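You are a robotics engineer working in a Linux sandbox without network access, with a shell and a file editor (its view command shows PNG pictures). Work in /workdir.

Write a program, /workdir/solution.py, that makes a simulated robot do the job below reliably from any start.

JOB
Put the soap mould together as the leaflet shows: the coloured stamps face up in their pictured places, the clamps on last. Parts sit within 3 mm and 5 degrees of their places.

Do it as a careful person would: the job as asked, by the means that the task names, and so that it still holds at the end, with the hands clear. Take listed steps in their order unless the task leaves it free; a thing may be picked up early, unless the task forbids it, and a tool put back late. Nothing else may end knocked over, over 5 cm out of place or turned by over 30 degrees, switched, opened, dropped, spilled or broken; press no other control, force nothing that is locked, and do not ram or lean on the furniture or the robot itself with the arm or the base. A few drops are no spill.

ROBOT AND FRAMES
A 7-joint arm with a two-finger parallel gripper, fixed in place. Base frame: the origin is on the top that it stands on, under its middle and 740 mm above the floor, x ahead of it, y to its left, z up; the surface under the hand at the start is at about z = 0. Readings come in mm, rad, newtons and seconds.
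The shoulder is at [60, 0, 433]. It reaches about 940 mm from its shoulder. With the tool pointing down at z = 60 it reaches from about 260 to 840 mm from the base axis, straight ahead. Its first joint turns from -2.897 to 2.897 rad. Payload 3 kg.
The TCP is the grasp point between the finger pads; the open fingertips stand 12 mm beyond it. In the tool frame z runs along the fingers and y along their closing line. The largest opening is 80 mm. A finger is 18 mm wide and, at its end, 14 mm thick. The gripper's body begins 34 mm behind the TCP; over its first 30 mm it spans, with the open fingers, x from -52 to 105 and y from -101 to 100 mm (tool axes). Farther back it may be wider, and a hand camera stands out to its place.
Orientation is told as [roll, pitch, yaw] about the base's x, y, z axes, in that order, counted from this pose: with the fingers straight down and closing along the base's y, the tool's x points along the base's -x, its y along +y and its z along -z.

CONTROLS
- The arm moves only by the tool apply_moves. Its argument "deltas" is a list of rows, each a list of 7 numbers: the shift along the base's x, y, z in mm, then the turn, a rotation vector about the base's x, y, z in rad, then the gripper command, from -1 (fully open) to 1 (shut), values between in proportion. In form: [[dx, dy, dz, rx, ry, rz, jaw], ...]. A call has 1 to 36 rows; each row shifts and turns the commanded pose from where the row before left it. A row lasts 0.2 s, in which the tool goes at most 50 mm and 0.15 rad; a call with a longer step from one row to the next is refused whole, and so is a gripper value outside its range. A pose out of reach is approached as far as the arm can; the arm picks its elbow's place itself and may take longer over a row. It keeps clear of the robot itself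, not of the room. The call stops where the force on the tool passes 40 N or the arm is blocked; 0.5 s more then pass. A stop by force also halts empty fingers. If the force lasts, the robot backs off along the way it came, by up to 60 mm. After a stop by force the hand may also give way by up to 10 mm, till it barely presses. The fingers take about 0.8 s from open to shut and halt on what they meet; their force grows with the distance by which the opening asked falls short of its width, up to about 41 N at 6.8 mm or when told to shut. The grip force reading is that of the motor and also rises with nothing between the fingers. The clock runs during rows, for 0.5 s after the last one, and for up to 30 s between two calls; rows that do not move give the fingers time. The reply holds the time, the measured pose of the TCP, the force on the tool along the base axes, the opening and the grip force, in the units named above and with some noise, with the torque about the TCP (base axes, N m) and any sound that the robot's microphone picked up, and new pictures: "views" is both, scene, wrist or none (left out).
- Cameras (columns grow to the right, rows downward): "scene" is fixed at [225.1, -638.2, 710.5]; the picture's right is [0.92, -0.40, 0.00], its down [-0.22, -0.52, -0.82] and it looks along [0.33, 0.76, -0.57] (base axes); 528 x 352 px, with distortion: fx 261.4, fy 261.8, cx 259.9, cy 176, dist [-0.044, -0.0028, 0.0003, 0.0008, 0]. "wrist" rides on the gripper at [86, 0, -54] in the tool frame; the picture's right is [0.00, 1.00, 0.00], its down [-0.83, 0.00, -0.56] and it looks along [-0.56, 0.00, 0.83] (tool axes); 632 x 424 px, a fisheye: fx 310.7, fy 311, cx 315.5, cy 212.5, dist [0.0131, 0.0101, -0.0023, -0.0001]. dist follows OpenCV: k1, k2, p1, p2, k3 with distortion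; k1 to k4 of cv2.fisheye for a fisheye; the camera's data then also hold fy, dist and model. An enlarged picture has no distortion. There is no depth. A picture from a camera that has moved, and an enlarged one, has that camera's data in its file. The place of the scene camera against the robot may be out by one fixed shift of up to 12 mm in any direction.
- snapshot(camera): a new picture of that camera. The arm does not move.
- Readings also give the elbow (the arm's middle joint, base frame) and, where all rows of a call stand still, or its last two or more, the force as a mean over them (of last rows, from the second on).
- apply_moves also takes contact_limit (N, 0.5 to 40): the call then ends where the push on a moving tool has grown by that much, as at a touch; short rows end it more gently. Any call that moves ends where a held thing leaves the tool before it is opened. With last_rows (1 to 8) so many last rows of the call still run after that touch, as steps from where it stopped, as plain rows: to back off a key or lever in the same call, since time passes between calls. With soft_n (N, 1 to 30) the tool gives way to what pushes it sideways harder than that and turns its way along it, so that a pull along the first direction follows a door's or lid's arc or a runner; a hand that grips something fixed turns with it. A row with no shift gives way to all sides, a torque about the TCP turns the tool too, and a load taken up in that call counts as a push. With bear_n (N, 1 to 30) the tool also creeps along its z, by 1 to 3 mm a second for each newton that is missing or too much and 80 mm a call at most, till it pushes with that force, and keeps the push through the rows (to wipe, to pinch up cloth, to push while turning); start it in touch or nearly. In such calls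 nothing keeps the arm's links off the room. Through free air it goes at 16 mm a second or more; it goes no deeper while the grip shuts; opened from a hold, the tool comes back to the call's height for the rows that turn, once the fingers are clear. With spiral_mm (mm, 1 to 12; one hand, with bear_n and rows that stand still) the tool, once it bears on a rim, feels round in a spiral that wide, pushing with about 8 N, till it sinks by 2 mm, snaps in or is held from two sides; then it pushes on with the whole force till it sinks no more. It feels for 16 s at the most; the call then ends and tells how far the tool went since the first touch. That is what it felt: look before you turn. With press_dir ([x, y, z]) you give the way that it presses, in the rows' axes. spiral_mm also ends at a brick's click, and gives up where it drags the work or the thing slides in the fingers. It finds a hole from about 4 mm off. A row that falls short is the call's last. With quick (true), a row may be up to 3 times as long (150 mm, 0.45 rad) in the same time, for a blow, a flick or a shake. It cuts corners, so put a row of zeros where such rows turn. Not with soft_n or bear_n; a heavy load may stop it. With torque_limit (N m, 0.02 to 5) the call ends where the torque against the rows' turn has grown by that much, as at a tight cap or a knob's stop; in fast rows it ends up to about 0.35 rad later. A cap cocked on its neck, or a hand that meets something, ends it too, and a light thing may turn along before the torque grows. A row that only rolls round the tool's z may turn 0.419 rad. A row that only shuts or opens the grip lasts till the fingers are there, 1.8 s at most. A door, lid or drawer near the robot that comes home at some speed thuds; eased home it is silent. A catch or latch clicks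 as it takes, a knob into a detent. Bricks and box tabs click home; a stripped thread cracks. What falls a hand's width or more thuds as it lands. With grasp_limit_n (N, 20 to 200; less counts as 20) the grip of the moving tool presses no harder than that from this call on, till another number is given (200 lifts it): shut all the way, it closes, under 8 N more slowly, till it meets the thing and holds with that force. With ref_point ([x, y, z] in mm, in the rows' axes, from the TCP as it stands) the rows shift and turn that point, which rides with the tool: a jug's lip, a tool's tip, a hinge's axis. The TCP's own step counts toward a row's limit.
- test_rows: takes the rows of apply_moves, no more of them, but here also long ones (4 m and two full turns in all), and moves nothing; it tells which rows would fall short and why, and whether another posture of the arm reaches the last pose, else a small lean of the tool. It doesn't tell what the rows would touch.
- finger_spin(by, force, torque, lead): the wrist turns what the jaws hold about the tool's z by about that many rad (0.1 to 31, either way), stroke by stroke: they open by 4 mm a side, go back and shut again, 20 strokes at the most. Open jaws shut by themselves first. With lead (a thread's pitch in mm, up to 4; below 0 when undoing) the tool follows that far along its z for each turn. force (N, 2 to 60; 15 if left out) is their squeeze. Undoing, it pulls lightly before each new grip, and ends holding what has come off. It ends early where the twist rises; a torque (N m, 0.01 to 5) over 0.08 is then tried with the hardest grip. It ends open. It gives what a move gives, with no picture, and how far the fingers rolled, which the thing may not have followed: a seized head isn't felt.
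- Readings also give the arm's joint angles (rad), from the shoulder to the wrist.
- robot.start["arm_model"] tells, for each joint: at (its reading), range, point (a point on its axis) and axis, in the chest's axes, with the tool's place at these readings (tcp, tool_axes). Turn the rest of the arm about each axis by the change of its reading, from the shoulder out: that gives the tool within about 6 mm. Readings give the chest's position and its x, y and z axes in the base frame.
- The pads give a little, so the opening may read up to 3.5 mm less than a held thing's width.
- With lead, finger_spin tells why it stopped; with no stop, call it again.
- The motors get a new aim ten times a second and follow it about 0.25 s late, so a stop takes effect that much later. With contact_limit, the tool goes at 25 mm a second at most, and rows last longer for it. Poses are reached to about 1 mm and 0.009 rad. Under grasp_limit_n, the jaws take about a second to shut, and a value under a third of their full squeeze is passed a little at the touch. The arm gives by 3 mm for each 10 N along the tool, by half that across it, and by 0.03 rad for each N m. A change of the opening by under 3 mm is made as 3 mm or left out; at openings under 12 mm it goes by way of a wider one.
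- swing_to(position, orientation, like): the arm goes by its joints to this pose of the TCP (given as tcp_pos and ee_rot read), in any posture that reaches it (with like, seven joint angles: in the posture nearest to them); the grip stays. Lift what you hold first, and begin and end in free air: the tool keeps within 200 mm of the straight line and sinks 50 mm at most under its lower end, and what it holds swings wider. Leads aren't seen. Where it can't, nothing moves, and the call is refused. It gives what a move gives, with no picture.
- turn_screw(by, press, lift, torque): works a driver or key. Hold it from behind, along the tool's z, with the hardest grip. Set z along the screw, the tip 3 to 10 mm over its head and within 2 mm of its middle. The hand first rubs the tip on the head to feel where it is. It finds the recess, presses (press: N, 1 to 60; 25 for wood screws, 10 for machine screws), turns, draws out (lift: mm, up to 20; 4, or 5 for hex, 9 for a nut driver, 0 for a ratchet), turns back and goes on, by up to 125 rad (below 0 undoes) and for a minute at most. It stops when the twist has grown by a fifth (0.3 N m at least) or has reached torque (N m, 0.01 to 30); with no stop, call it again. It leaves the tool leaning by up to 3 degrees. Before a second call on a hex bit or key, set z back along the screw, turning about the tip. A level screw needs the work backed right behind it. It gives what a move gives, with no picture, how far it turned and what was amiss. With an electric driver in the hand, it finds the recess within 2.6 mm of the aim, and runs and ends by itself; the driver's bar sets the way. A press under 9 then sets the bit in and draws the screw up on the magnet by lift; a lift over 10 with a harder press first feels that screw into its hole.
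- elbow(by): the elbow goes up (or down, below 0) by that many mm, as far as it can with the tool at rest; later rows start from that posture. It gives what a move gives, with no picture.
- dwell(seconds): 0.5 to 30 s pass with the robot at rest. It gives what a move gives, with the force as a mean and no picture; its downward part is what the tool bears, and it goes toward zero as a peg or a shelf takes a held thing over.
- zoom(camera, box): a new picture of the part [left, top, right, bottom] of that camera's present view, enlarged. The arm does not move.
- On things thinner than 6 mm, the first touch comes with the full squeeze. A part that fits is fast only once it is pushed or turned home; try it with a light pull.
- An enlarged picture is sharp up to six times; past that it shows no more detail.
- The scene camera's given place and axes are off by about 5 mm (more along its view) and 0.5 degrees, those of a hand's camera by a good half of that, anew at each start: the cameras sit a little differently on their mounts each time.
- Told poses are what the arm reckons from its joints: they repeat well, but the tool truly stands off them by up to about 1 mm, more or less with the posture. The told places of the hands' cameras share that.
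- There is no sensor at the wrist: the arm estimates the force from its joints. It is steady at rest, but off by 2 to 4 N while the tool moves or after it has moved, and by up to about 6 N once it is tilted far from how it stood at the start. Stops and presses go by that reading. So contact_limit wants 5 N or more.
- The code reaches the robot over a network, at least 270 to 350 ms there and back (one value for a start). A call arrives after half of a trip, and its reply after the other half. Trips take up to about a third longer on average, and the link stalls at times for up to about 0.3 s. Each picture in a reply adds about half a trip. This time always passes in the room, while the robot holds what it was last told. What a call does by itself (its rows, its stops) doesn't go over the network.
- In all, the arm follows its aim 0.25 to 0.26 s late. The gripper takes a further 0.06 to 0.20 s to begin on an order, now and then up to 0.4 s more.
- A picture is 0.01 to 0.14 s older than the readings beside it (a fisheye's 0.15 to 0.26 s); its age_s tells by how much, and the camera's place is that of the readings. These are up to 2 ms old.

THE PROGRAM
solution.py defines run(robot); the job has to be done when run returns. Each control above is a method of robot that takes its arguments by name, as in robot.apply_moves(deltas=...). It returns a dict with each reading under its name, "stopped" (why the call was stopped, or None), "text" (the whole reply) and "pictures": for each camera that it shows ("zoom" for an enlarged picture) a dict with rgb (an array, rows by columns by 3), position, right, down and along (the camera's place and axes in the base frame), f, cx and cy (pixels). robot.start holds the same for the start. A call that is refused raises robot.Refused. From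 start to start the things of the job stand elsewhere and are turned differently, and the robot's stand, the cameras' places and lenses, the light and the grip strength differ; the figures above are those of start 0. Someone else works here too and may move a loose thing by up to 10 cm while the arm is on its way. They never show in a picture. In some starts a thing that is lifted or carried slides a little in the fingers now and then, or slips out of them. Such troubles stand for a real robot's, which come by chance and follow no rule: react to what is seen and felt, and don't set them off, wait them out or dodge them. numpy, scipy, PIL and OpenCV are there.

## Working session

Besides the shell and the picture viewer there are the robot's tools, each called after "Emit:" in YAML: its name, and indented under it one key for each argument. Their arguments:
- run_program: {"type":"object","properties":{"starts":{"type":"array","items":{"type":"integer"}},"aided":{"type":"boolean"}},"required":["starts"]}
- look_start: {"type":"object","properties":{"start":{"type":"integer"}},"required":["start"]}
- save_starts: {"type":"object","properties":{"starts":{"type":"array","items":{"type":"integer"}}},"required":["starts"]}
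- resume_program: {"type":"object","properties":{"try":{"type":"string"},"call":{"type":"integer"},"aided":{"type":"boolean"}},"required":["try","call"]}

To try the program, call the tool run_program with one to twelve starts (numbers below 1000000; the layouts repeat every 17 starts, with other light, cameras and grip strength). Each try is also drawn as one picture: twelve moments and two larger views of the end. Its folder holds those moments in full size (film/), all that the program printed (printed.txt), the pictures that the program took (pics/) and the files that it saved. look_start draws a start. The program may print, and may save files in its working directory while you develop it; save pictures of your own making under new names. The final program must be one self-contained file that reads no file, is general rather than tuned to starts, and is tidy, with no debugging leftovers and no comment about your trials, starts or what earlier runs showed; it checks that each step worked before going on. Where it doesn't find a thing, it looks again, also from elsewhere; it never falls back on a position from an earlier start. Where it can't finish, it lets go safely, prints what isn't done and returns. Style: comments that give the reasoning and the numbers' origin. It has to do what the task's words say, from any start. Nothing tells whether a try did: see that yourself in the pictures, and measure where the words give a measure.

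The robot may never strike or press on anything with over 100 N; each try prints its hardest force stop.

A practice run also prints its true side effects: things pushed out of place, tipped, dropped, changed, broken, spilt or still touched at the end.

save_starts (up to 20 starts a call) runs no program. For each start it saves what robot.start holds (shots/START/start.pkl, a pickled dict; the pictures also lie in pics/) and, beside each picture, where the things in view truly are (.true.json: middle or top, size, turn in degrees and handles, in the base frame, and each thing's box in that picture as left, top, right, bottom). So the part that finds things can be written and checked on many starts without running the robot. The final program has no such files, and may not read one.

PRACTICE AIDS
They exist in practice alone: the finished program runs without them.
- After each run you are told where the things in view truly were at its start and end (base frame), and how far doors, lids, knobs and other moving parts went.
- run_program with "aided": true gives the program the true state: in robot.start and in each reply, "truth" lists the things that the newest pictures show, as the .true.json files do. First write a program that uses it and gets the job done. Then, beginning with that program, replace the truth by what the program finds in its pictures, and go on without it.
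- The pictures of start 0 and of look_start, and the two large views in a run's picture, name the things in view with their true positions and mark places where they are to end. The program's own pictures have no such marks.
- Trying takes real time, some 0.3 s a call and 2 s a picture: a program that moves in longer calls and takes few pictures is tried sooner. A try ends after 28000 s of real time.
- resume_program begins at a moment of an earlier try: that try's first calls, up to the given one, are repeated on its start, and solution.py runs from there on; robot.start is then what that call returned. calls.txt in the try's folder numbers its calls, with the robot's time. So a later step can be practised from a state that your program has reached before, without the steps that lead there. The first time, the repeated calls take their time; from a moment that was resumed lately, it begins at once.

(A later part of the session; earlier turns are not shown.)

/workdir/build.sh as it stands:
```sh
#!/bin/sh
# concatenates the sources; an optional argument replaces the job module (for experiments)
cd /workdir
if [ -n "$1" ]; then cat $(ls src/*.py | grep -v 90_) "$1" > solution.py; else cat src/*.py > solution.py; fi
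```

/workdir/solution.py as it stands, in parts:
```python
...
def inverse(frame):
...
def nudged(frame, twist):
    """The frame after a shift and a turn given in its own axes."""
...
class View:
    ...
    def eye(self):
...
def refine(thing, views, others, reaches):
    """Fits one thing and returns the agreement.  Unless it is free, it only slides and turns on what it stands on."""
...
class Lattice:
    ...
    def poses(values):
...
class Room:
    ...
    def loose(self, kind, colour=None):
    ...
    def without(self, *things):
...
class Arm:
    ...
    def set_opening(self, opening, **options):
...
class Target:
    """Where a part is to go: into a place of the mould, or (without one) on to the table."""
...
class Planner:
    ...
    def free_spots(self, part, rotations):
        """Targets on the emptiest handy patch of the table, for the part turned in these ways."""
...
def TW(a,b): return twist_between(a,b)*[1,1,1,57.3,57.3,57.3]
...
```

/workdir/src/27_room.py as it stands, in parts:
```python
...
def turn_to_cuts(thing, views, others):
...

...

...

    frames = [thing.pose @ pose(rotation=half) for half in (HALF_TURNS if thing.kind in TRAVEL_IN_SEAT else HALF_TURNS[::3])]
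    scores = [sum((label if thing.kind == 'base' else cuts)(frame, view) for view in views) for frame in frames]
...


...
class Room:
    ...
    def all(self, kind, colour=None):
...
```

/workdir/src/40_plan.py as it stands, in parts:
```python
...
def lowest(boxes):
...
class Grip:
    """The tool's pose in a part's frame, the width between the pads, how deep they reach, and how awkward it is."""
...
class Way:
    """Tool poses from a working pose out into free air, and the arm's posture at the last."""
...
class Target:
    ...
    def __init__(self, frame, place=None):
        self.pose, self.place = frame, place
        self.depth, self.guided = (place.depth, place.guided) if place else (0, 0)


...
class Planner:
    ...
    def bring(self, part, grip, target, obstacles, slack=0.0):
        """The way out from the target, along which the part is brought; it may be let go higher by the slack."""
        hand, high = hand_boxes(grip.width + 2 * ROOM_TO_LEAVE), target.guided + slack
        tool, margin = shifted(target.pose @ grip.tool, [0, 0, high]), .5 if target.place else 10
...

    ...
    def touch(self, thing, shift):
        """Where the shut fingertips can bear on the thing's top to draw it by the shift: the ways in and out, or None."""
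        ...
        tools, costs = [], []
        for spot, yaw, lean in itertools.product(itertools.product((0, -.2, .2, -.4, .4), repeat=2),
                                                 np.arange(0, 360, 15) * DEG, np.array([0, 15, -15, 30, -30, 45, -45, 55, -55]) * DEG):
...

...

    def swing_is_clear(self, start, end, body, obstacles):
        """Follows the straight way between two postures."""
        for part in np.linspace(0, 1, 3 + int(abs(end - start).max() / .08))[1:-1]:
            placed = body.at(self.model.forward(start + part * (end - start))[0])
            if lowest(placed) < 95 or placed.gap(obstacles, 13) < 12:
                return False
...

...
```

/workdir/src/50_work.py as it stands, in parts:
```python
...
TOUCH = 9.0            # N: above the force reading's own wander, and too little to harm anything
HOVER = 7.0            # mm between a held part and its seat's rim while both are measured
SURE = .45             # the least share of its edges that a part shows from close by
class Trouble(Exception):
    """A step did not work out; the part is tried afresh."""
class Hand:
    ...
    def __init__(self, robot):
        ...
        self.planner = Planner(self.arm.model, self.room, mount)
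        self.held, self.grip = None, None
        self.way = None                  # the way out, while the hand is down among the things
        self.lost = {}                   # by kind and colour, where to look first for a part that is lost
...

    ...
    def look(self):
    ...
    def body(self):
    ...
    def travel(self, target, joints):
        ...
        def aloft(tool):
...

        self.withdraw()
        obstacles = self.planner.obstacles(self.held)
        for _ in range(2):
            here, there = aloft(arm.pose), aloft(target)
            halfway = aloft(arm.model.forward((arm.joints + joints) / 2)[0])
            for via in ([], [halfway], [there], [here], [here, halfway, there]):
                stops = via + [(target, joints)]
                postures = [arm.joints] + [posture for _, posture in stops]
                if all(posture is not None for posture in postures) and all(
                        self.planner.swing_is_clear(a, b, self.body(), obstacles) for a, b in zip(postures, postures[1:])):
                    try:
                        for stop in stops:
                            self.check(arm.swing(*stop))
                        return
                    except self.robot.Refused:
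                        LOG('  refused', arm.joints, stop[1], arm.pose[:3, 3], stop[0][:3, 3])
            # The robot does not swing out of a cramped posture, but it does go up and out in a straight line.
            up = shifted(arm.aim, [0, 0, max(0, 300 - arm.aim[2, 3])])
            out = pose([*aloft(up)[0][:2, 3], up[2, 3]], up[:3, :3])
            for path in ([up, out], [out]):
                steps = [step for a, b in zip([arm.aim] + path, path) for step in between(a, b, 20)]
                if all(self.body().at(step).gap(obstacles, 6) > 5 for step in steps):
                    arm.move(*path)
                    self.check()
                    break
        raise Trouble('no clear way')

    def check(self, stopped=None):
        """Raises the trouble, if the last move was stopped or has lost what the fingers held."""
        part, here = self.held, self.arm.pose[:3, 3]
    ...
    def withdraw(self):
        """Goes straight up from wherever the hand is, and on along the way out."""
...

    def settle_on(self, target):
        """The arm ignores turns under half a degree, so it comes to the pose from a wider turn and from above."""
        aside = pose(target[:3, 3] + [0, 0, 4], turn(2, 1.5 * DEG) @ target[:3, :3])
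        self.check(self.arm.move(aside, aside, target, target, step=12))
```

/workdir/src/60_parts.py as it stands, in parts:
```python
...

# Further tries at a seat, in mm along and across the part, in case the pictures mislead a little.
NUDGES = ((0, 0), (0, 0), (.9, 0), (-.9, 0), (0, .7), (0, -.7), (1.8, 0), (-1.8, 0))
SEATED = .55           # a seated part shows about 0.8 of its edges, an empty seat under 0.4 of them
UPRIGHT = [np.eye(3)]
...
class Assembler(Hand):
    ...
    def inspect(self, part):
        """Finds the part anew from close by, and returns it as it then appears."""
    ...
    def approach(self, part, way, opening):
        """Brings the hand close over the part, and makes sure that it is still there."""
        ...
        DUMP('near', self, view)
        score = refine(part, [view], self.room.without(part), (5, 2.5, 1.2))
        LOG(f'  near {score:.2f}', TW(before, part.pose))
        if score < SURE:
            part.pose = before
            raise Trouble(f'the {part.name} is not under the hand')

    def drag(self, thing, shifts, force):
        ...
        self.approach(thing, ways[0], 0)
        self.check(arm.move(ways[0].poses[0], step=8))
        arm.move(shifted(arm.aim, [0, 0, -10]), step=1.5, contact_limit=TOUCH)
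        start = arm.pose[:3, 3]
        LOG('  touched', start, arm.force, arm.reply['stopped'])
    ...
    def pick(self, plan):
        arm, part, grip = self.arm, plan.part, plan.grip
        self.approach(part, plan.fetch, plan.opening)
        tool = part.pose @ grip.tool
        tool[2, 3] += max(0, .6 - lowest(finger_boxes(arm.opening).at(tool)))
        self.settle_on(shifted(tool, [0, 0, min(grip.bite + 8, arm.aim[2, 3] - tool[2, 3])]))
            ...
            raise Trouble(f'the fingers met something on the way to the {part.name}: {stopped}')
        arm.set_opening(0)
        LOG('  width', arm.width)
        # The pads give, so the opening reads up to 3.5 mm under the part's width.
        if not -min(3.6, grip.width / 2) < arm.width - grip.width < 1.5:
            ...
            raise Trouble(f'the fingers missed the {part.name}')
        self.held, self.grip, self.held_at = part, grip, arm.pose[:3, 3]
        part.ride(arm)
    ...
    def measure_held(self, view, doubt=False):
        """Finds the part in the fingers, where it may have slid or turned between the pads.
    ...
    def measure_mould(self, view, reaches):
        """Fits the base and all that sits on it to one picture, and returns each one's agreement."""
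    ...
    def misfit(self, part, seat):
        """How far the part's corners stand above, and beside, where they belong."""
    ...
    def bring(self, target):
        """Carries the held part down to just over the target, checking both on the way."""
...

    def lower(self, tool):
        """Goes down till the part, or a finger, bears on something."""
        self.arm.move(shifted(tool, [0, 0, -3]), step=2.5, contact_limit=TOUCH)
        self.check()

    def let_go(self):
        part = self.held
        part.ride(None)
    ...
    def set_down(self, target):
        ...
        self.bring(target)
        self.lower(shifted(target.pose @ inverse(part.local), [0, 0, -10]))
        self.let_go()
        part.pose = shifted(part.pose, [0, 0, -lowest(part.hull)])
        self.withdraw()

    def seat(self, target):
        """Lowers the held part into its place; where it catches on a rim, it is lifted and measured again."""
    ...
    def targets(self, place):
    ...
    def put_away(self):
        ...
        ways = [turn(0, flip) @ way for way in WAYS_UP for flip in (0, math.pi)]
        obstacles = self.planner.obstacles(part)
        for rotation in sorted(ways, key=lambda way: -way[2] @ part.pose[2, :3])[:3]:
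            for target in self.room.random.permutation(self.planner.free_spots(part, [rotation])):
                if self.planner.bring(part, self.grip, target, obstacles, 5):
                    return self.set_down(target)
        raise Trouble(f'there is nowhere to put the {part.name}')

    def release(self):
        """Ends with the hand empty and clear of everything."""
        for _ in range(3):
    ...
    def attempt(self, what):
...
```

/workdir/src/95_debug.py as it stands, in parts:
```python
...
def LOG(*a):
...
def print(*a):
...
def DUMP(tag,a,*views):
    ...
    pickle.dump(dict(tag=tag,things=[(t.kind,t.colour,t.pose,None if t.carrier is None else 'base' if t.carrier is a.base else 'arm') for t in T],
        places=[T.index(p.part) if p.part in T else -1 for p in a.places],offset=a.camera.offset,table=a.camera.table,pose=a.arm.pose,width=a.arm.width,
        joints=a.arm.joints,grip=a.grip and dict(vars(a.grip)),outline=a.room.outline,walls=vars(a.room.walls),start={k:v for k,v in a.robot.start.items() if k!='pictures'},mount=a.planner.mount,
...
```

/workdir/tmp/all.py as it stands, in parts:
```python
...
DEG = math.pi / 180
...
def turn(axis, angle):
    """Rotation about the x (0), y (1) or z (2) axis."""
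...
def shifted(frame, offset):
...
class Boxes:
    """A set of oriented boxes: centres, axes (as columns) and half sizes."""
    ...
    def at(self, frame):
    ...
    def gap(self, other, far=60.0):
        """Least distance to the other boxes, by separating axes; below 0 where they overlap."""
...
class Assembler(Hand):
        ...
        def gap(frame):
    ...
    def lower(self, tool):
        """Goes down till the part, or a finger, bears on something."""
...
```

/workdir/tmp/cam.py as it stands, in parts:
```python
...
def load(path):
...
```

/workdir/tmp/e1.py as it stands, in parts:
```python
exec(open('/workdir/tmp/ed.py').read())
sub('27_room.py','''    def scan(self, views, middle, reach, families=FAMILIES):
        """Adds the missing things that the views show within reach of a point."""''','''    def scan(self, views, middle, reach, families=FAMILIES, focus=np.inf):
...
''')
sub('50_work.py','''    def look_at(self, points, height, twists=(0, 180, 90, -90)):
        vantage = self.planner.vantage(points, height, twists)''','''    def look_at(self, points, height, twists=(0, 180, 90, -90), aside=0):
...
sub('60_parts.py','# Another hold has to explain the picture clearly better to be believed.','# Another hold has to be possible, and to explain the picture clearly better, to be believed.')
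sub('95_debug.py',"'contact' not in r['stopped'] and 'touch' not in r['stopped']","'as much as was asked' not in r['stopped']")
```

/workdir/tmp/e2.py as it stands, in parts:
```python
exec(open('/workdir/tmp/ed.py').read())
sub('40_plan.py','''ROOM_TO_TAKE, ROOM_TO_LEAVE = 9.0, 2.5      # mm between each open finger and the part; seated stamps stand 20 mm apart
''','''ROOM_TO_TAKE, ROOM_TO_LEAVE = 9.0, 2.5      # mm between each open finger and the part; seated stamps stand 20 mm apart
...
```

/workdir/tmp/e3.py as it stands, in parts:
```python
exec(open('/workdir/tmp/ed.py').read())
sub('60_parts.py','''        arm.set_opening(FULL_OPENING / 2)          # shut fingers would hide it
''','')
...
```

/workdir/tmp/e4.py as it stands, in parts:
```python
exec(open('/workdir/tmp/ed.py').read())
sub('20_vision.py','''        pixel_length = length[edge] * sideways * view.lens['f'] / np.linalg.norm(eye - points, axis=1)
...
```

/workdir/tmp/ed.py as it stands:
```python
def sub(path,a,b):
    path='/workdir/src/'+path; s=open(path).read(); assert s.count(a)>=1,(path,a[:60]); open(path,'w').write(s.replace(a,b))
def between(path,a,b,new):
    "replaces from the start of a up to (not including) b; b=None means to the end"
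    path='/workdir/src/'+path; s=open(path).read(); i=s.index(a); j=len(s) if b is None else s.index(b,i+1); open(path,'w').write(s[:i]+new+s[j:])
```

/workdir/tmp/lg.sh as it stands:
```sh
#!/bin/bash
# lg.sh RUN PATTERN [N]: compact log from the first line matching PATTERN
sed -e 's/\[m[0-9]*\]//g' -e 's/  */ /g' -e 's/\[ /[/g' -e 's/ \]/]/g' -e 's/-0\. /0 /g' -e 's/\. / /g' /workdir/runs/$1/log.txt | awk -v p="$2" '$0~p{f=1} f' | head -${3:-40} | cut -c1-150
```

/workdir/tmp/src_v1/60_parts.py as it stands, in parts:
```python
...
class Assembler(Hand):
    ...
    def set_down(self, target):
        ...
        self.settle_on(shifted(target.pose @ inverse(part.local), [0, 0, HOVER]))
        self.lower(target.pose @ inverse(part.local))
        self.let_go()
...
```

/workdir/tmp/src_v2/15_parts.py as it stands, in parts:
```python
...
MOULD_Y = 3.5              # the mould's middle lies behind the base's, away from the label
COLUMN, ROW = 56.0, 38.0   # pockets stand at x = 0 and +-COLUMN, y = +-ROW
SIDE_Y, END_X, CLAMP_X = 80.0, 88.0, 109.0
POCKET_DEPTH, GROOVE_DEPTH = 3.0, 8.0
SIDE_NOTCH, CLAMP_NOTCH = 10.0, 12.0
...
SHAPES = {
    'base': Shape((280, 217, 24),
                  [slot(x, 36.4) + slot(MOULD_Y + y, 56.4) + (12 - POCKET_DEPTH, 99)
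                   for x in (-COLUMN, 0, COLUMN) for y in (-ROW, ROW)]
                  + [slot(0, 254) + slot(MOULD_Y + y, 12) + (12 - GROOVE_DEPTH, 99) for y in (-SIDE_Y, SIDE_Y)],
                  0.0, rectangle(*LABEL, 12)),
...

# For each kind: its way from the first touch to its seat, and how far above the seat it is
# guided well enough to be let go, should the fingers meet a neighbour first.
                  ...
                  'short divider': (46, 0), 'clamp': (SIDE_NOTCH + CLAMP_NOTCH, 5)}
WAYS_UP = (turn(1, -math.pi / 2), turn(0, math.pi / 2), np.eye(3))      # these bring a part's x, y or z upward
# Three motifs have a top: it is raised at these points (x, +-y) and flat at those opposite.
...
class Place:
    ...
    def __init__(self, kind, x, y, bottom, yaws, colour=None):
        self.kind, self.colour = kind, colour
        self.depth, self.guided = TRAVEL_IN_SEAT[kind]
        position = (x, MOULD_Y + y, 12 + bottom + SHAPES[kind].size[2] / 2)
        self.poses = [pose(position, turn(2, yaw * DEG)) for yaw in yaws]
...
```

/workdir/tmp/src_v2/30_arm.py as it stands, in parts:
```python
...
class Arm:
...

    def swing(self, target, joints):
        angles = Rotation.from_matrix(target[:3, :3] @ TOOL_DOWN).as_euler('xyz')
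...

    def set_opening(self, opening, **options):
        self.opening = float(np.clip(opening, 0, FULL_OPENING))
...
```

```bash
cd /workdir && cp -r src tmp/src_v3
python - <<'E'
exec(open('/workdir/tmp/ed.py').read())
sub('40_plan.py',"itertools.product((0, -.2, .2, -.4, .4), repeat=2)","itertools.product((0., -.2, .2, -.4, .4), repeat=2)")
# gates
between('15_parts.py',"# For each kind: its way from","WAYS_UP =","""# For each kind: the heights over its seat at which it passes a rim, and the height from which it may be let go.
# From there it slides home by itself; the fingers round a clamp would meet the mould's end if they went lower.
RIMS = {'stamp': ((POCKET_DEPTH,), -.5), 'side': ((GROOVE_DEPTH,), .5), 'end': ((46,), 1), 'long divider': ((46,), 1),
        'short divider': ((46, 23), 1), 'clamp': ((SIDE_NOTCH + CLAMP_NOTCH, CLAMP_NOTCH), 5)}
""")
sub('15_parts.py',"        self.depth, self.guided = TRAVEL_IN_SEAT[kind]\n","        self.rims, self.drop = RIMS[kind]\n")
for f in ('25_search.py','27_room.py'): sub(f,'TRAVEL_IN_SEAT','RIMS')
sub('40_plan.py',"self.depth, self.guided = (place.depth, place.guided) if place else (0, 0)","self.depth, self.drop = (place.rims[0], max(place.drop, 0)) if place else (0, 0)")
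sub('40_plan.py',"target.guided + slack","target.drop + slack")
# travel
sub('40_plan.py',"""    def swing_is_clear(self, start, end, body, obstacles):
        \"\"\"Follows the straight way between two postures.\"\"\"""","""    def swing_is_clear(self, start, end, body, obstacles, floor, margin):
        \"\"\"Follows the straight way between two postures.\"\"\"""")
sub('40_plan.py',"if lowest(placed) < 95 or placed.gap(obstacles, 13) < 12:","if lowest(placed) < floor or placed.gap(obstacles, margin + 1) < margin:")
between('30_arm.py',"    def swing(self, target, joints):","    def set_opening",'''    def swing(self, target, joints, stride):
        """Goes by the joints to the posture, in parts of so many rad at most.  Returns why it was stopped, or None."""
        start, count = self.joints, math.ceil(abs(joints - self.joints).max() / stride + 1e-9)
        for k in range(1, count + 1):
            posture = start + (joints - start) * k / count
            tool = target if k == count else self.model.forward(posture)[0]
            angles = Rotation.from_matrix(tool[:3, :3] @ TOOL_DOWN).as_euler('xyz')
            self._note(self.robot.swing_to(position=tool[:3, 3].tolist(), orientation=angles.tolist(), like=posture.tolist()))
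            self.aim = self.pose if self.reply['stopped'] else tool
            if self.reply['stopped']:
                return self.reply['stopped']
        return None

''')
between('50_work.py',"        self.withdraw()\n        obstacles = self.planner.obstacles(self.held)","    def check(self","""        self.withdraw()
        obstacles = self.planner.obstacles(self.held)
        # The robot refuses a long swing out of a cramped or flipped posture, but takes it in short parts.
        # Those keep to the way that was checked, so they need less room.
        for stride, floor, margin in ((7, 95, 12), (.5, 95, 12), (.5, 20, 5)):
            here, there = aloft(arm.pose), aloft(target)
            halfway = aloft(arm.model.forward((arm.joints + joints) / 2)[0])
            for via in ([], [halfway], [there], [here], [here, halfway, there]):
                stops = via + [(target, joints)]
                postures = [arm.joints] + [posture for _, posture in stops]
                if all(posture is not None for posture in postures) and all(
                        self.planner.swing_is_clear(a, b, self.body(), obstacles, floor, margin) for a, b in zip(postures, postures[1:])):
                    try:
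                        for stop in stops:
                            self.check(arm.swing(*stop, stride))
                        return
                    except self.robot.Refused:
                        LOG('  refused', stride, arm.joints, stop[1], arm.pose[:3, 3], stop[0][:3, 3])
            up = shifted(arm.aim, [0, 0, max(0, 300 - arm.aim[2, 3])])
            out = pose([*aloft(up)[0][:2, 3], up[2, 3]], up[:3, :3])
            for path in ([up, out], [out]):
                steps = [step for a, b in zip([arm.aim] + path, path) for step in between(a, b, 20)]
                if all(self.body().at(step).gap(obstacles, 6) > 5 for step in steps):
                    arm.move(*path)
                    self.check()
                    break
        raise Trouble('no clear way')

""")
between('50_work.py',"    def settle_on",None,'''    def settle_on(self, target):
        """The arm ignores turns under half a degree, so it comes to the pose from a wider turn and from above."""
        aside = pose(target[:3, 3] + [0, 0, 4], turn(2, 1.5 * DEG) @ target[:3, :3])
        self.check(self.arm.move(aside, aside, target, target, step=12))

    def feel_down(self, tool, sway=.65, limit=TOUCH):
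        """Sinks slowly to the pose, circling about it, till something bears.

        The arm ignores steps under 1 mm: only with a step sideways does it sink by less, and so touch softly.
        Wider circles also find a groove that is not quite where it was seen.
        """
        height = self.arm.aim[2, 3] - tool[2, 3]
        stride = 2 * math.asin(min(.6 / sway, .9))
        circles = [shifted(tool, [sway * math.cos(k * stride), sway * math.sin(k * stride), z])
                   for k, z in enumerate(np.arange(height, 0, -SINK))]
        stopped = self.arm.follow(circles + [tool], contact_limit=limit)
        self.check()
        return stopped
''')
sub('50_work.py',"HOVER = 7.0","SINK = .3              # mm a row while feeling for a touch\nHOVER = 7.0")
sub('95_debug.py',"pose=a.arm.pose,","pose=a.arm.pose,aim=a.arm.aim,way=a.way and vars(a.way),")
E
cat > tmp/live.py <<'E'
# live(robot,'RUN/dN') -> an Assembler in the dumped state, for resume_program jobs
def live(robot,path):
    s=pickle.load(open('/workdir/runs/'+path+'.pkl','rb')); robot.start={**s['start'],**robot.start}
    a=Assembler(robot); a.camera.offset=s['offset']; a.camera.table=s['table']; a.room.outline=s['outline']; a.room.walls=Boxes(**s['walls'])
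    T=a.room.things=[Thing(k,p,c) for k,c,p,_ in s['things']]; a.base=(a.room.all('base') or [None])[0]
    for t,(_,_,_,c) in zip(T,s['things']):
        if c: t.ride(a.base if c=='base' else a.arm)
        if c=='arm': a.held=t; a.arm.opening=0; a.held_at=a.arm.pose[:3,3]
    for p,i in zip(a.places,s['places']): p.part=T[i] if i>=0 else None
    if s['grip']: a.grip=Grip.__new__(Grip); vars(a.grip).update(s['grip'])
    if not a.held: a.arm.opening=a.arm.width
    if 'aim' in s: a.arm.aim=s['aim']; a.way=s['way'] and Way(**s['way'])
    return a
E
cat > tmp/callof.py <<'E'
# callof.py RUN d.. : the call that took the dump's last view
import pickle,sys,glob,json,numpy as np
for d in sys.argv[2:]:
    s=pickle.load(open(f'/workdir/runs/{sys.argv[1]}/d{d}.pkl','rb')); l=s['views'][-1][0]
    print(d,s['tag'],[f.split('/')[-1][:-5] for f in sorted(glob.glob(f'/workdir/runs/{sys.argv[1]}/pics/*_wrist.json')) if np.allclose(json.load(open(f))['position'],l['position'],atol=.051) and np.allclose(json.load(open(f))['down'],l['down'],atol=2e-4)])
E
python tmp/callof.py 024_start109 105 106 107; python tmp/callof.py 024_start113 85 86 87; sed -n '395,425p' runs/024_start109/calls.txt | tr '\n' ';' | cut -c1-700
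```

```text
105 examine ['517_wrist']
106 near ['520_wrist']
107 held ['527_wrist']
85 examine ['456_wrist']
86 near ['460_wrist']
87 held ['467_wrist']
395 736.9 s snapshot;396 739.3 s swing_to;397 741.4 s swing_to;398 741.8 s snapshot;399 746.6 s swing_to;400 748.8 s apply_moves;401 749.1 s snapshot;402 751.2 s apply_moves;403 753.6 s apply_moves;404 755.4 s apply_moves;405 757.3 s apply_moves;406 759.0 s apply_moves;407 760.8 s swing_to;408 764.3 s swing_to;409 764.6 s snapshot;410 766.6 s apply_moves;411 768.5 s apply_moves;412 768.8 s snapshot;413 770.8 s apply_moves;414 776.4 s apply_moves;415 776.7 s snapshot;416 778.6 s apply_moves;417 781.3 s apply_moves;418 781.6 s snapshot;419 783.1 s apply_moves;420 785.2 s apply_moves;421 789.4 s swing_to;422 789.7 s snapshot;423 793.2 s swing_to;424 793.6 s snapshot;425 798.1 s swing_to;
```

```bash
cd /workdir && for k in stamp side end clamp; do echo "== $k"; cat runs/02[34]*/log.txt | sed 's/\[[md][0-9]*\]//g' | awk -v k="$k" '/ t=[0-9]+$/{cur=$0} /peck/ && cur~k" t="{for(i=1;i<=NF;i++){if($i=="short")s=$(i+1); if($i=="above")a=$(i+1); if($i=="beside")b=$(i+1)}; printf "%s/%s/%s ", s,a,b}'; echo; done
```

```text
== stamp
-0.8/-0.7/0.5 -0.5/-0.0/0.4 -0.7/-0.8/0.2 0.5/0.6/0.4 -0.3/-0.5/0.4 -1.1/-0.7/0.5 -1.2/-0.8/0.2 -1.4/-0.8/0.5 -1.1/-1.0/0.2 -0.8/-0.7/0.3 -1.1/-0.7/0.6 -0.9/-0.8/0.3 -0.9/-0.6/6.4 1.9/1.2/3.9 -0.9/-0.8/5.5 2.8/2.3/4.6 -0.7/-0.4/5.6 -1.3/-0.4/6.8 3.1/3.1/3.1 -0.7/-0.3/6.5 -1.3/-0.6/0.3 -1.0/-0.7/0.5 -1.3/-0.9/0.4 -1.0/-0.5/0.4 1.0/1.4/0.5 -0.7/-0.3/0.6 -0.2/0.4/0.6 -1.1/-0.5/0.6 -0.4/0.4/0.7 -0.6/-0.5/0.8 -1.0/-0.7/1.2 -0.8/-0.5/0.2 -0.3/0.4/0.7 -1.0/-0.8/0.1 -0.3/-0.0/0.4 2.5/2.9/0.1 2.1/4.9/11.1 3.4/0.8/0.7 -1.1/-0.2/0.6 -1.3/-0.8/0.4 -1.0/-0.8/0.4 -1.1/-0.4/0.6 -1.3/-0.1/0.5 -0.8/-0.3/0.6 -0.3/-0.4/0.4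 -0.4/-0.4/0.6 -0.5/-0.2/0.4 -0.9/-0.6/0.6 -1.5/-0.8/0.7 -1.5/-0.5/0.4 -0.7/-0.8/0.4 -0.8/-0.3/0.7 -0.7/-0.7/0.4 
== side
0.2/1.5/0.8 0.4/1.0/1.1 0.8/1.5/0.5 0.3/1.8/1.2 0.8/1.0/0.4 3.9/7.0/1.7 4.7/7.2/1.1 1.1/1.6/0.8 0.8/1.5/0.7 4.0/6.5/1.2 4.8/8.2/2.1 0.5/1.4/0.5 13.6/11.9/7.3 3.4/6.7/0.9 3.7/6.4/1.4 -0.2/0.7/0.3 0.3/2.6/0.8 3.3/5.8/0.8 4.2/6.4/1.8 5.5/8.5/0.9 4.9/5.8/1.7 5.9/5.3/2.6 4.2/5.5/1.5 5.4/5.5/0.3 0.7/5.2/3.2 5.2/5.5/1.5 5.5/8.3/1.2 1.8/4.5/1.4 3.7/3.3/1.1 3.4/4.6/1.1 
== end
0.6/1.6/1.0 0.9/0.9/0.5 0.6/0.5/0.6 0.4/1.6/1.2 0.3/1.0/1.8 0.5/0.5/0.9 0.4/1.3/0.5 1.7/2.3/1.3 0.4/2.3/0.8 0.3/1.5/2.0 0.5/1.3/1.1 0.8/1.8/0.9 0.6/0.8/0.7 0.4/1.2/0.6 
== clamp
3.0/4.7/0.5 2.7/3.3/0.9 -1.0/1.5/0.7 -1.4/0.6/1.2 6.1/5.8/0.5 4.6/5.1/0.7 
```

```bash
cd /workdir && python - <<'E'
exec(open('/workdir/tmp/ed.py').read())
between('50_work.py',"    def feel_down",None,'''    def feel_down(self, tool, sway=.65, lever=np.inf):
        """Sinks slowly to the pose, circling about it, till something bears.  Returns why it was stopped, or None.

        The arm ignores steps under 1 mm: only with a step sideways does it sink by less, and so touch softly.
        Wider circles, and turns that move the end of a lever as much, find a groove that is not quite where it was seen.
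        """
        heights = np.arange(self.arm.aim[2, 3] - tool[2, 3], 0, -SINK)
        angles = np.arange(len(heights)) * 2 * math.asin(min(.6 / sway, .9))
        circles = [pose(tool[:3, 3] + [sway * math.cos(angle), sway * math.sin(angle), height],
                        turn(2, sway / lever * math.sin(.6 * angle)) @ tool[:3, :3]) for angle, height in zip(angles, heights)]
        stopped = self.arm.follow(circles + [tool], contact_limit=TOUCH)
        self.check()
        return stopped
''')
between('60_parts.py',"# Further tries at a seat","SEATED =","""SWAYS = (.8, 1.3, 1.8, 1.3, 2.3, 1.8)      # mm of circling at a rim, try by try
PECK = 7.5             # mm under a rim at which a picture tells whether a part has passed it
""")
between('60_parts.py',"    def lower(self","    def let_go","""    def lower(self, tool):
        \"\"\"Goes down till the held part stands on the table, which it should do at this pose.\"\"\"
        if not self.arm.move(shifted(tool, [0, 0, 3]), step=2.5, contact_limit=TOUCH):
            self.feel_down(shifted(tool, [0, 0, -10]))
        self.check()

""")
sub('60_parts.py',"self.lower(shifted(target.pose @ inverse(part.local), [0, 0, -10]))","self.lower(target.pose @ inverse(part.local))")
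between('60_parts.py',"    def seat(self","        self.let_go()\n        self.check(arm.move(shifted(arm.aim, [0, 0, self.way",'''    def insert(self, place, seat, sway):
        """One try at lowering the held part past the rims of its place.  Where it catches, it is lifted again."""
        part, arm = self.held, self.arm

        def tool(height):
            return shifted(self.base.pose @ seat @ inverse(part.local), [0, 0, height])

        def lies_under(height, doubt=False):
            view = self.look()
            self.measure_held(view, doubt)
            score = self.measure_mould(view, (3, 1.5, .9))[self.base]
            above, beside = self.misfit(part, seat)
            LOG(f'  sway {sway} base {score:.2f} above {above:.1f}/{height:.1f} beside {beside:.1f}', TW(self.base.pose @ seat, part.pose), arm.reply['stopped'] and 'stop', arm.force)
            return above < height and beside < 3

        self.settle_on(tool(place.rims[0] + HOVER))
        lies_under(np.inf, doubt=sway > SWAYS[0])
        self.settle_on(tool(place.rims[0] + 4))
        for rim in place.rims:
            end = max(rim - PECK, place.drop)
            if not arm.move(tool(rim + 1.5), step=2.5, contact_limit=TOUCH):
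                self.feel_down(tool(end), sway, part.shape.size[0] / 2)
            self.check()
            if not lies_under(max((rim + end) / 2, 1.8)):
                break
        else:
            if end == place.drop:
                return True
            arm.move(tool(place.drop), step=2.5, contact_limit=TOUCH)
            self.check()
            if lies_under(place.drop + 4):
                return True
        self.check(arm.move(shifted(arm.aim, [0, 0, max(2, tool(place.rims[0] + 3)[2, 3] - arm.aim[2, 3])]), step=8))
        return False

    def seat(self, target):
        """Brings the held part into its place, lets go and makes sure that it sits there."""
        part, place, arm = self.held, target.place, self.arm
        seat = inverse(self.base.pose) @ target.pose
        place.tried = [seat]
        self.bring(target)
        if not any(self.insert(place, seat, sway) for sway in SWAYS):
            raise Trouble(f'the {part.name} does not go in')
''')
sub('60_parts.py',"""        score = refine(part, [view], self.room.without(part), (5, 2.5, 1.2))
        LOG(f'  near {score:.2f}', TW(before, part.pose))
        if score < SURE:
            part.pose = before
            raise Trouble(f'the {part.name} is not under the hand')
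""","""        # From straight above, a wide search may take one edge for another; so it is the last resort.
        for reaches in ((1.6, 1), (5, 2.5, 1.2)):
            score = refine(part, [view], self.room.without(part), reaches)
            LOG(f'  near {score:.2f}', TW(before, part.pose))
            if score > SURE:
                return
            part.pose = before
        raise Trouble(f'the {part.name} is not under the hand')
""")
sub('60_parts.py',"""        self.check(arm.move(ways[0].poses[0], step=8))
        arm.move(shifted(arm.aim, [0, 0, -10]), step=1.5, contact_limit=TOUCH)
""","""        self.check(arm.move(ways[0].poses[0], step=2.5, contact_limit=TOUCH))
        if not self.feel_down(shifted(arm.aim, [0, 0, -12])):
            raise Trouble(f'the fingertips did not meet the {thing.name}')
""")
# regrip
sub('60_parts.py',"""        arm, part, grip = self.arm, plan.part, plan.grip
        self.approach(part, plan.fetch, plan.opening)
        tool = part.pose @ grip.tool
""","""        arm, part, grip = self.arm, plan.part, plan.grip
        self.approach(part, plan.fetch, plan.opening)
        tool = part.pose @ grip.tool
""")
sub('60_parts.py',"""        arm.set_opening(0)
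        LOG('  width', arm.width)
""","""        self.grasp(plan)

    def grasp(self, plan):
        arm, part, grip = self.arm, plan.part, plan.grip
        arm.set_opening(0)
        LOG('  width', arm.width)
""")
sub('60_parts.py',"self.held, self.grip, self.held_at = part, grip, arm.pose[:3, 3]","self.held, self.plan, self.grip, self.held_at = part, plan, grip, arm.pose[:3, 3]")
sub('50_work.py',"        self.held, self.grip = None, None\n","        self.held, self.plan, self.grip = None, None, None       # the grip is as measured, the plan's as meant\n")
sub('60_parts.py',"""    def insert(self""",'''    def regrip(self):
        """Stands the held divider on the table and takes it as planned again.  Left by itself, it would fall over."""
        part, plan = self.held, self.plan
        self.withdraw()
        target = self.spot_for(part, np.eye(3) if part.pose[2, 2] > 0 else turn(0, math.pi))
        self.bring(target)
        self.lower(target.pose @ inverse(part.local))
        self.let_go()
        part.pose = pose([*part.pose[:2, 3], target.pose[2, 3]], target.pose[:3, :3])
        self.arm.move(part.pose @ plan.grip.tool, step=2.5, contact_limit=TOUCH)
        self.grasp(plan)

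    def spot_for(self, part, rotation):
        obstacles = self.planner.obstacles(part)
        for target in self.room.random.permutation(self.planner.free_spots(part, [rotation])):
            if self.planner.bring(part, self.grip, target, obstacles, 5):
                return target
        raise Trouble(f'there is nowhere to put the {part.name}')

    def insert(self''')
between('60_parts.py',"        obstacles = self.planner.obstacles(part)\n        for rotation in sorted(ways","    def release","""        for rotation in sorted(ways, key=lambda way: -way[2] @ part.pose[2, :3])[:3]:
            with self.attempt('setting down'):
                return self.set_down(self.spot_for(part, rotation))
            if not self.held:
                return
        raise Trouble(f'the {part.name} could not be set down')

""")
E
cat tmp/live.py > tmp/job.py; cat >> tmp/job.py <<'E'
def run(robot):
    a=live(robot,'024_start109/d105'); place=a.places[10]; arm=a.arm
    part=a.inspect(a.room.loose('long divider')[0]); plan=a.planner.plan(part,a.targets(place)); a.pick(plan)
    seat=inverse(a.base.pose)@plan.target.pose
    a.bring(plan.target); place.drop=46-PECK
    for sway,off in [(.8,(0,0,0)),(.8,(1.5,0,0)),(.8,(0,1.5,0)),(1.3,(-2,0,0)),(1.3,(0,-2,0)),(1.3,(0,0,1)),(1.8,(2.5,0,0)),(1.8,(0,2.5,0)),(1.8,(1.5,1.5,.5)),(1.8,(0,0,0))]:
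        LOG('TRY',sway,off); b=a.base.pose
        ok=a.insert(place,nudged(seat,[off[0],off[1],0,0,0,off[2]*DEG]),sway); LOG('  =>',ok,'base',TW(b,a.base.pose),'grip',TW(plan.grip.tool,inverse(part.local)))
        if ok: arm.move(shifted(arm.aim,[0,0,14]),step=8)
        if abs(TW(plan.grip.tool,inverse(part.local))[4])>3:
            a.regrip(); LOG('  regripped'); a.bring(Target(a.base.pose@seat,place))
    a.withdraw()
E
./build.sh tmp/job.py; python -c "import ast;ast.parse(open('/workdir/solution.py').read())"
```

```text
(no output)
```

Emit:
resume_program:
  try: "024_start109"
  call: 517
  aided: true

```text
start 109: the program crashed; ended at 970 s after 0 calls; force stops 1, the hardest at 40 N; side effects: mould spine is still touched; picture: runs/026_start109/film.png
truly, at the start (base frame, mm): pink soap stamp middle [479.0, -84.0, 6.0], turned -18.0 degrees; orange soap stamp middle [212.0, -21.0, 6.0], turned -129.0 degrees; yellow soap stamp middle [68.0, -163.0, 6.0], turned -56.0 degrees; green soap stamp middle [230.0, -346.0, 6.0], turned -6.0 degrees; purple soap stamp middle [558.0, -51.0, 6.0], turned 59.0 degrees; blue soap stamp middle [181.0, -71.0, 6.0], turned -134.0 degrees; dark mould clamp middle [440.0, 329.0, 14.0], turned 57.0 degrees; dark mould clamp middle [654.0, 281.0, 20.0], turned -150.0 degrees; long divider middle [678.0, 239.0, 29.0], turned -150.0 degrees; mould side middle [702.0, 198.0, 33.0], turned -150.0 degrees; mould side middle [725.0, 156.0, 33.0], turned 30.0 degrees; short divider middle [307.0, -169.0, 29.0], turned -132.0 degrees; short divider middle [338.0, -197.0, 29.0], turned -132.0 degrees; mould end middle [369.0, -226.0, 29.0], turned -132.0 degrees; mould end middle [481.0, -351.0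, 23.0], turned -14.0 degrees; leaflet middle [710.0, -152.0, 133.0], turned -136.0 degrees
truly, at the end (base frame, mm): pink soap stamp middle [483.0, 92.0, 26.0], turned 45.0 degrees; orange soap stamp middle [443.0, 53.0, 26.0], turned -135.0 degrees; yellow soap stamp middle [403.0, 13.0, 26.0], turned -135.0 degrees; green soap stamp middle [428.0, 146.0, 26.0], turned -135.0 degrees; purple soap stamp middle [390.0, 106.0, 26.0], turned -135.0 degrees; blue soap stamp middle [350.0, 67.0, 26.0], turned 45.0 degrees; dark mould clamp middle [440.0, 329.0, 14.0], turned 57.0 degrees; dark mould clamp middle [654.0, 281.0, 20.0], turned -150.0 degrees; long divider middle [416.0, 79.0, 69.0], turned -135.0 degrees; mould side middle [473.0, 23.0, 43.0], turned 45.0 degrees; mould side middle [360.0, 136.0, 43.0], turned -135.0 degrees; short divider middle [307.0, -169.0, 29.0], turned -132.0 degrees; short divider middle [338.0, -197.0, 29.0], turned -132.0 degrees; mould end middle [354.0, 17.0, 47.0], turned -45.0 degrees; mould end middle [479.0, 142.0, 47.0], turned 135.0 degrees; soap mould base middle [414.0, 82.0, 12.0], turned -135.0 degrees
Traceback (most recent call last):
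  File "solution.py", line 2232, in run
    a=live(robot,'024_start109/d105'); place=a.places[10]; arm=a.arm
  File "solution.py", line 2221, in live
    a=Assembler(robot); a.camera.offset=s['offset']; a.camera.table=s['table']; a.room.outline=s['outline']; a.room.walls=Boxes(**s['walls'])
  File "solution.py", line 1692, in __init__
    super().__init__(robot)
    ~~~~~~~~~~~~~~~~^^^^^^^
  File "solution.py", line 1557, in __init__
    mount = inverse(self.arm.pose) @ View(robot.start['pictures']['wrist'], self.camera).told
                                          ~~~~~~~~~~~~~~~~~~~~~~~^^^^^^^^^
KeyError: 'wrist'
```

```bash
cd /workdir && wc -l < runs/024_start109/calls.txt; grep -c "snapshot\|zoom" runs/024_start109/calls.txt; ls runs/024_start109/pics | grep -c png; ls runs/024_start109/pics | grep png | head -8 | tr '\n' ' '; grep "snapshot\|zoom" runs/024_start109/calls.txt | head -6 | tr '\n' ';'; echo; ls runs/024_start109/pics | grep png | sed -n '17,26p' | tr '\n' ' ';  grep "snapshot\|zoom" runs/024_start109/calls.txt | sed -n '15,24p' | tr '\n' ';'; tail -2 runs/024_start109/calls.txt
```

```text
558
164
166
000_scene.png 000_wrist.png 004_wrist.png 006_wrist.png 009_wrist.png 011_wrist.png 013_wrist.png 016_wrist.png 3 6.8 s snapshot;5 9.4 s snapshot;7 12.1 s snapshot;9 14.6 s snapshot;11 17.0 s snapshot;13 19.6 s snapshot;
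039_wrist.png 045_wrist.png 047_wrist.png 048_zoom.png 053_wrist.png 062_wrist.png 066_wrist.png 069_wrist.png 073_wrist.png 078_wrist.png 31 51.6 s snapshot;34 87.9 s snapshot;36 90.9 s snapshot;37 92.7 s zoom;40 101.2 s snapshot;47 112.9 s snapshot;50 118.0 s snapshot;53 121.9 s snapshot;56 125.7 s snapshot;60 132.4 s snapshot;557 1084.4 s apply_moves
558 1088.5 s apply_moves
```

```bash
cd /workdir && cat > tmp/callof.py <<'E'
# callof.py RUN d.. : the call that took the dump's last view
import pickle,sys,glob,json,numpy as np
R='/workdir/runs/'+sys.argv[1]
calls=[l.split()[0] for l in open(R+'/calls.txt') if 'snapshot' in l or 'zoom' in l]
pics=[json.load(open(f)) for f in sorted(glob.glob(R+'/pics/*.json'),key=lambda f:int(f.split('/')[-1].split('_')[0])) if 'true' not in f and '/000_' not in f]
calls=calls[len(calls)-len(pics):]
for d in sys.argv[2:]:
    s=pickle.load(open(f'{R}/d{d}.pkl','rb')); l=s['views'][-1][0]
    print(d,s['tag'],[c for c,p in zip(calls,pics) if np.allclose(p['position'],l['position'],atol=.051) and np.allclose(p['down'],l['down'],atol=2e-4)])
E
python tmp/callof.py 024_start109 105 106 107
```

```text
105 examine ['466']
106 near ['469']
107 held ['476']
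```

Emit:
resume_program:
  try: "024_start109"
  call: 466
  aided: true

```text
start 109: the program crashed; ended at 878 s after 0 calls; force stops 0; side effects: none; picture: runs/027_start109/film.png
truly, at the start (base frame, mm): pink soap stamp middle [479.0, -84.0, 6.0], turned -18.0 degrees; orange soap stamp middle [212.0, -21.0, 6.0], turned -129.0 degrees; yellow soap stamp middle [68.0, -163.0, 6.0], turned -56.0 degrees; green soap stamp middle [230.0, -346.0, 6.0], turned -6.0 degrees; purple soap stamp middle [558.0, -51.0, 6.0], turned 59.0 degrees; blue soap stamp middle [181.0, -71.0, 6.0], turned -134.0 degrees; dark mould clamp middle [440.0, 329.0, 14.0], turned 57.0 degrees; dark mould clamp middle [654.0, 281.0, 20.0], turned -150.0 degrees; long divider middle [678.0, 239.0, 29.0], turned -150.0 degrees; mould side middle [702.0, 198.0, 33.0], turned -150.0 degrees; mould side middle [725.0, 156.0, 33.0], turned 30.0 degrees; short divider middle [307.0, -169.0, 29.0], turned -132.0 degrees; short divider middle [338.0, -197.0, 29.0], turned -132.0 degrees; mould end middle [369.0, -226.0, 29.0], turned -132.0 degrees; mould end middle [481.0, -351.0, 23.0], turned -14.0 degrees; leaflet middle [710.0, -152.0, 133.0], turned -136.0 degrees
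truly, at the end (base frame, mm): pink soap stamp middle [483.0, 92.0, 26.0], turned 45.0 degrees; orange soap stamp middle [443.0, 53.0, 26.0], turned -135.0 degrees; yellow soap stamp middle [403.0, 13.0, 26.0], turned -135.0 degrees; green soap stamp middle [428.0, 146.0, 26.0], turned -135.0 degrees; purple soap stamp middle [390.0, 106.0, 26.0], turned -135.0 degrees; blue soap stamp middle [350.0, 67.0, 26.0], turned 45.0 degrees; dark mould clamp middle [440.0, 329.0, 14.0], turned 57.0 degrees; dark mould clamp middle [654.0, 281.0, 20.0], turned -150.0 degrees; long divider middle [678.0, 239.0, 29.0], turned -150.0 degrees; mould side middle [473.0, 23.0, 43.0], turned 45.0 degrees; mould side middle [360.0, 137.0, 43.0], turned -135.0 degrees; short divider middle [307.0, -169.0, 29.0], turned -132.0 degrees; short divider middle [338.0, -197.0, 29.0], turned -132.0 degrees; mould end middle [354.0, 18.0, 47.0], turned -45.0 degrees; mould end middle [478.0, 142.0, 47.0], turned 135.0 degrees; slotted rest middle [678.0, 239.0, 10.0], turned -150.0 degrees
Traceback (most recent call last):
  File "solution.py", line 2233, in run
    part=a.inspect(a.room.loose('long divider')[0]); plan=a.planner.plan(part,a.targets(place)); a.pick(plan)
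                   ~~~~~~~~~~~~~~~~~~~~~~~~~~~~^^^
IndexError: list index out of range
```

```bash
cd /workdir && python - <<'E'
s=open('tmp/job.py').read()
s=s.replace("    part=a.inspect(a.room.loose('long divider')[0]);","    part=a.inspect(Thing('long divider',pose((678,239,29),turn(2,-150*DEG))));")
open('tmp/job.py','w').write(s)
E
grep -c "Thing('long divider'" tmp/job.py; ./build.sh tmp/job.py
```

```text
1
```

Emit:
resume_program:
  try: "024_start109"
  call: 466
  aided: true

```text
start 109: the program ran to its end; ended at 1045 s after 87 calls; force stops 0; side effects: mould spine is still touched; picture: runs/028_start109/film.png
truly, at the start (base frame, mm): pink soap stamp middle [479.0, -84.0, 6.0], turned -18.0 degrees; orange soap stamp middle [212.0, -21.0, 6.0], turned -129.0 degrees; yellow soap stamp middle [68.0, -163.0, 6.0], turned -56.0 degrees; green soap stamp middle [230.0, -346.0, 6.0], turned -6.0 degrees; purple soap stamp middle [558.0, -51.0, 6.0], turned 59.0 degrees; blue soap stamp middle [181.0, -71.0, 6.0], turned -134.0 degrees; dark mould clamp middle [440.0, 329.0, 14.0], turned 57.0 degrees; dark mould clamp middle [654.0, 281.0, 20.0], turned -150.0 degrees; long divider middle [678.0, 239.0, 29.0], turned -150.0 degrees; mould side middle [702.0, 198.0, 33.0], turned -150.0 degrees; mould side middle [725.0, 156.0, 33.0], turned 30.0 degrees; short divider middle [307.0, -169.0, 29.0], turned -132.0 degrees; short divider middle [338.0, -197.0, 29.0], turned -132.0 degrees; mould end middle [369.0, -226.0, 29.0], turned -132.0 degrees; mould end middle [481.0, -351.0, 23.0], turned -14.0 degrees; leaflet middle [710.0, -152.0, 133.0], turned -136.0 degrees
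truly, at the end (base frame, mm): pink soap stamp middle [483.0, 92.0, 26.0], turned 45.0 degrees; orange soap stamp middle [443.0, 53.0, 26.0], turned -135.0 degrees; yellow soap stamp middle [403.0, 13.0, 26.0], turned -135.0 degrees; green soap stamp middle [428.0, 146.0, 26.0], turned -135.0 degrees; purple soap stamp middle [390.0, 106.0, 26.0], turned -135.0 degrees; blue soap stamp middle [350.0, 67.0, 26.0], turned 45.0 degrees; dark mould clamp middle [440.0, 329.0, 14.0], turned 57.0 degrees; dark mould clamp middle [654.0, 281.0, 20.0], turned -150.0 degrees; long divider middle [416.0, 78.0, 157.0], turned 45.0 degrees; mould side middle [472.0, 22.0, 43.0], turned 45.0 degrees; mould side middle [359.0, 136.0, 43.0], turned -135.0 degrees; short divider middle [307.0, -169.0, 29.0], turned -132.0 degrees; short divider middle [338.0, -197.0, 29.0], turned -132.0 degrees; mould end middle [353.0, 17.0, 47.0], turned -45.0 degrees; mould end middle [479.0, 141.0, 47.0], turned 135.0 degrees; soap mould base middle [414.0, 82.0, 12.0], turned -135.0 degrees
```

```bash
cd /workdir && tmp/lg.sh 028_start109 "TRY" 200 | grep "TRY\|=>\|sway\|regr\|STOP" | grep -v "/inf" | cut -c1-130
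```

```text
TRY 0.8 (0, 0, 0)
 sway 0.8 base 0.63 above 39.2/42.2 beside 0.9 [-0.5 0.1 38.1 0.4 0.7 0.2] None [-2 -0.6 -1.4]
 => True base [-0.1 -0.5 0.3 0 -0.3 0.3] grip [1.7 -0.4 -0.2 -0.5 0 -0.1]
TRY 0.8 (1.5, 0, 0)
 sway 0.8 base 0.50 above 39.2/42.2 beside 1.5 [-1.1 -0.4 38.8 -0.1 0.3 -0.3] None [-1.2 -2.5 -0.7]
 => True base [0.7 -0.1 -0.1 0 0 0.1] grip [1.4 -0.4 -0.8 -0.6 0.4 -0.1]
TRY 0.8 (0, 1.5, 0)
 sway 0.8 base 0.67 above 38.5/42.2 beside 0.8 [-0.4 -0.6 38.2 -0.1 0.2 0.] None [-1.4 -1 -1.8]
 => True base [-0.2 0.1 0 0.1 0.1 -0.1] grip [1.6 -0.4 -0.6 -0.5 0.6 -0.2]
TRY 1.3 (-2, 0, 0)
 sway 1.3 base 0.50 above 38.4/42.2 beside 0.8 [0.6 -0.4 38.3 0.2 0 0.1] None [-4.4 -3.5 0.6]
 => True base [-0.6 0.1 -0.1 -0.1 0 -0.] grip [1.2 -0.2 -1.1 0 0.7 -0.4]
TRY 1.3 (0, -2, 0)
 sway 1.3 base 0.68 above 39.2/42.2 beside 0.8 [0.1 0.4 38.3 -0.1 0.5 0.2] None [-1.9 -3.1 -2.6]
 => True base [0.1 -0.4 -0.1 0.1 0 -0.1] grip [1.3 -0.5 -1.4 0.2 0.8 -0.4]
TRY 1.3 (0, 0, 1)
 sway 1.3 base 0.64 above 37.9/42.2 beside 1.0 [-0.3 -0.5 37.9 -0.2 0 -0.2] None [-2.6 -1.2 1.1]
 => True base [0.6 0.3 0.3 0 0 0.1] grip [1.1 -0.5 -1.1 0.2 0.6 -0.5]
TRY 1.8 (2.5, 0, 0)
 sway 1.8 base 0.44 above 45.7/42.2 beside 3.2 [0 -2.2 44.3 0.4 -0.9 -0.5] stop [0.6 -1.8 1.5]
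 => False base [-0.6 0 -0.2 0 0.1 -0.1] grip [1.1 -0.4 -1.2 -0.2 0.4 -0.3]
TRY 1.8 (0, 2.5, 0)
 sway 1.8 base 0.71 above 45.9/42.2 beside 4.0 [3.6 0.8 45.1 0.2 -0.5 0.3] stop [-2.2 1.3 4.1]
 => False base [0.1 0 0 -0.1 0 0.1] grip [1.2 -0.6 -1.2 -0.2 0.3 -0.2]
TRY 1.8 (1.5, 1.5, 0.5)
 sway 1.8 base 0.54 above 45.8/42.2 beside 3.3 [-2.7 0.4 45.1 0.2 0.5 -0.7] stop [-3.4 -0.6 -1.5]
 => False base [-0.2 0.1 0.2 0 0 -0.] grip [1.7 0 -1.2 -0.5 0.3 0.]
TRY 1.8 (0, 0, 0)
 sway 1.8 base 0.51 above 43.0/42.2 beside 0.7 [0.6 0 43 0 0 -0.2] stop [-2.1 -2.9 -0.9]
 => False base [0.2 -0.1 0 0 0 0.] grip [1.3 -0.4 -1.4 -0.2 -0.1 -0.2]
```

```bash
cd /workdir && cat runs/024*/log.txt | grep audit | sed 's/\[[md][0-9]*\]//g' | tail -7 | cut -c1-260; python - <<'E'
exec(open('/workdir/tmp/ed.py').read())
between('40_plan.py',"class Target:","class Plan:",'''class Target:
    """Where a part is to go: into a place, turned as one of its seats, or (without a place) on to the table."""

    def __init__(self, seat, place=None):
        self.seat, self.place = seat, place
        self.depth, self.drop = (place.rims[0], max(place.drop, 0)) if place else (0, 0)

    @property
    def pose(self):
        return self.place.holder.pose @ self.seat if self.place else self.seat


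''')
between('15_parts.py',"class Place:","# ---------------------------------------------------------------- the hand",'''class Place:
    """Where a part fits into a holder, with the seats (in the holder's frame) that it may take there."""

    def __init__(self, holder, kind, seats, colour=None, rims=None):
        self.holder, self.kind, self.seats, self.colour = holder, kind, seats, colour
        self.rims, self.drop = rims or RIMS[kind]
        self.name = f'{colour} {kind}' if colour else kind
        self.part = None
        self.eased = False                       # whether a part was set down for it, to get a better grip
        self.tried = None                        # the seat that a part was last brought to


def leaflet_steps(base):
    """The places in the leaflet's order, step by step.  Seen from the label, +x is right and +y is back."""
    def place(kind, x, y, bottom, yaws, colour=None):
        seats = [pose((x, MOULD_Y + y, 12 + bottom + SHAPES[kind].size[2] / 2), turn(2, yaw * DEG)) for yaw in yaws]
        if kind == 'end':                        # its groove runs right through, so either edge may be up
            seats.append(seats[0] @ pose(rotation=turn(1, math.pi)))
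        return Place(base, kind, seats, colour)

    stamps = [[place('stamp', x, y, -POCKET_DEPTH, [90] if colour in MOTIF_MARKS else [90, -90], colour)
               for x, colour in zip((-COLUMN, 0, COLUMN), colours)]
              for y, colours in ((ROW, ('pink', 'orange', 'yellow')), (-ROW, ('green', 'purple', 'blue')))]
    return stamps + [
        [place('side', 0, s * SIDE_Y, -GROOVE_DEPTH, [90 + s * 90]) for s in (1, -1)],
        [place('end', s * END_X, 0, 0, [s * 90]) for s in (-1, 1)],
        [place('long divider', 0, 0, 0, [0, 180])],
        [place('short divider', s * COLUMN / 2, 0, 0, [90, -90]) for s in (-1, 1)],
        [place('clamp', s * CLAMP_X, 0, 46 - SIDE_NOTCH - CLAMP_NOTCH, [90, -90]) for s in (-1, 1)]]


''')
E
```

```text
  audit pink s 0.86/0.87 orange 0.74/0.85 yellow 0.70/0.83 green  0.88/0.88 purple 0.87/0.42 blue s 0.90/0.86
  audit pink s 0.79/0.88 orange 0.69/0.86 yellow 0.88/0.80 green  0.88/0.88 purple 0.66/0.51 blue s 0.70/0.71 side 0.63/0.64 side 0.72/0.69
  audit pink s 0.79/0.67 orange 0.64/0.86 yellow 0.84/0.71 green  0.87/0.75 purple 0.66/0.63 blue s 0.75/0.59 side 0.62/0.64 side 0.65/0.67 end 0.69/0.53 end 0.79/0.79
  audit pink s 0.88/0.73 orange 0.64/0.81 yellow 0.88/0.89
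  audit pink s 0.88/0.79 orange 0.74/0.82 yellow 0.88/0.89 green  0.88/0.89 purple 0.89/0.89 blue s 0.91/0.91
  audit pink s 0.75/0.73 orange 0.66/0.82 yellow 0.78/0.76 green  0.89/0.81 purple 0.89/0.90 blue s 0.91/0.91 side 0.73/0.71 side 0.71/0.71
  audit pink s 0.89/0.89 orange 0.70/0.82 yellow 0.84/0.80 green  0.87/0.69 purple 0.89/0.89 blue s 0.87/0.83 side 0.72/0.70 side 0.73/0.64 end 0.72/0.79 end 0.81/0.83
```

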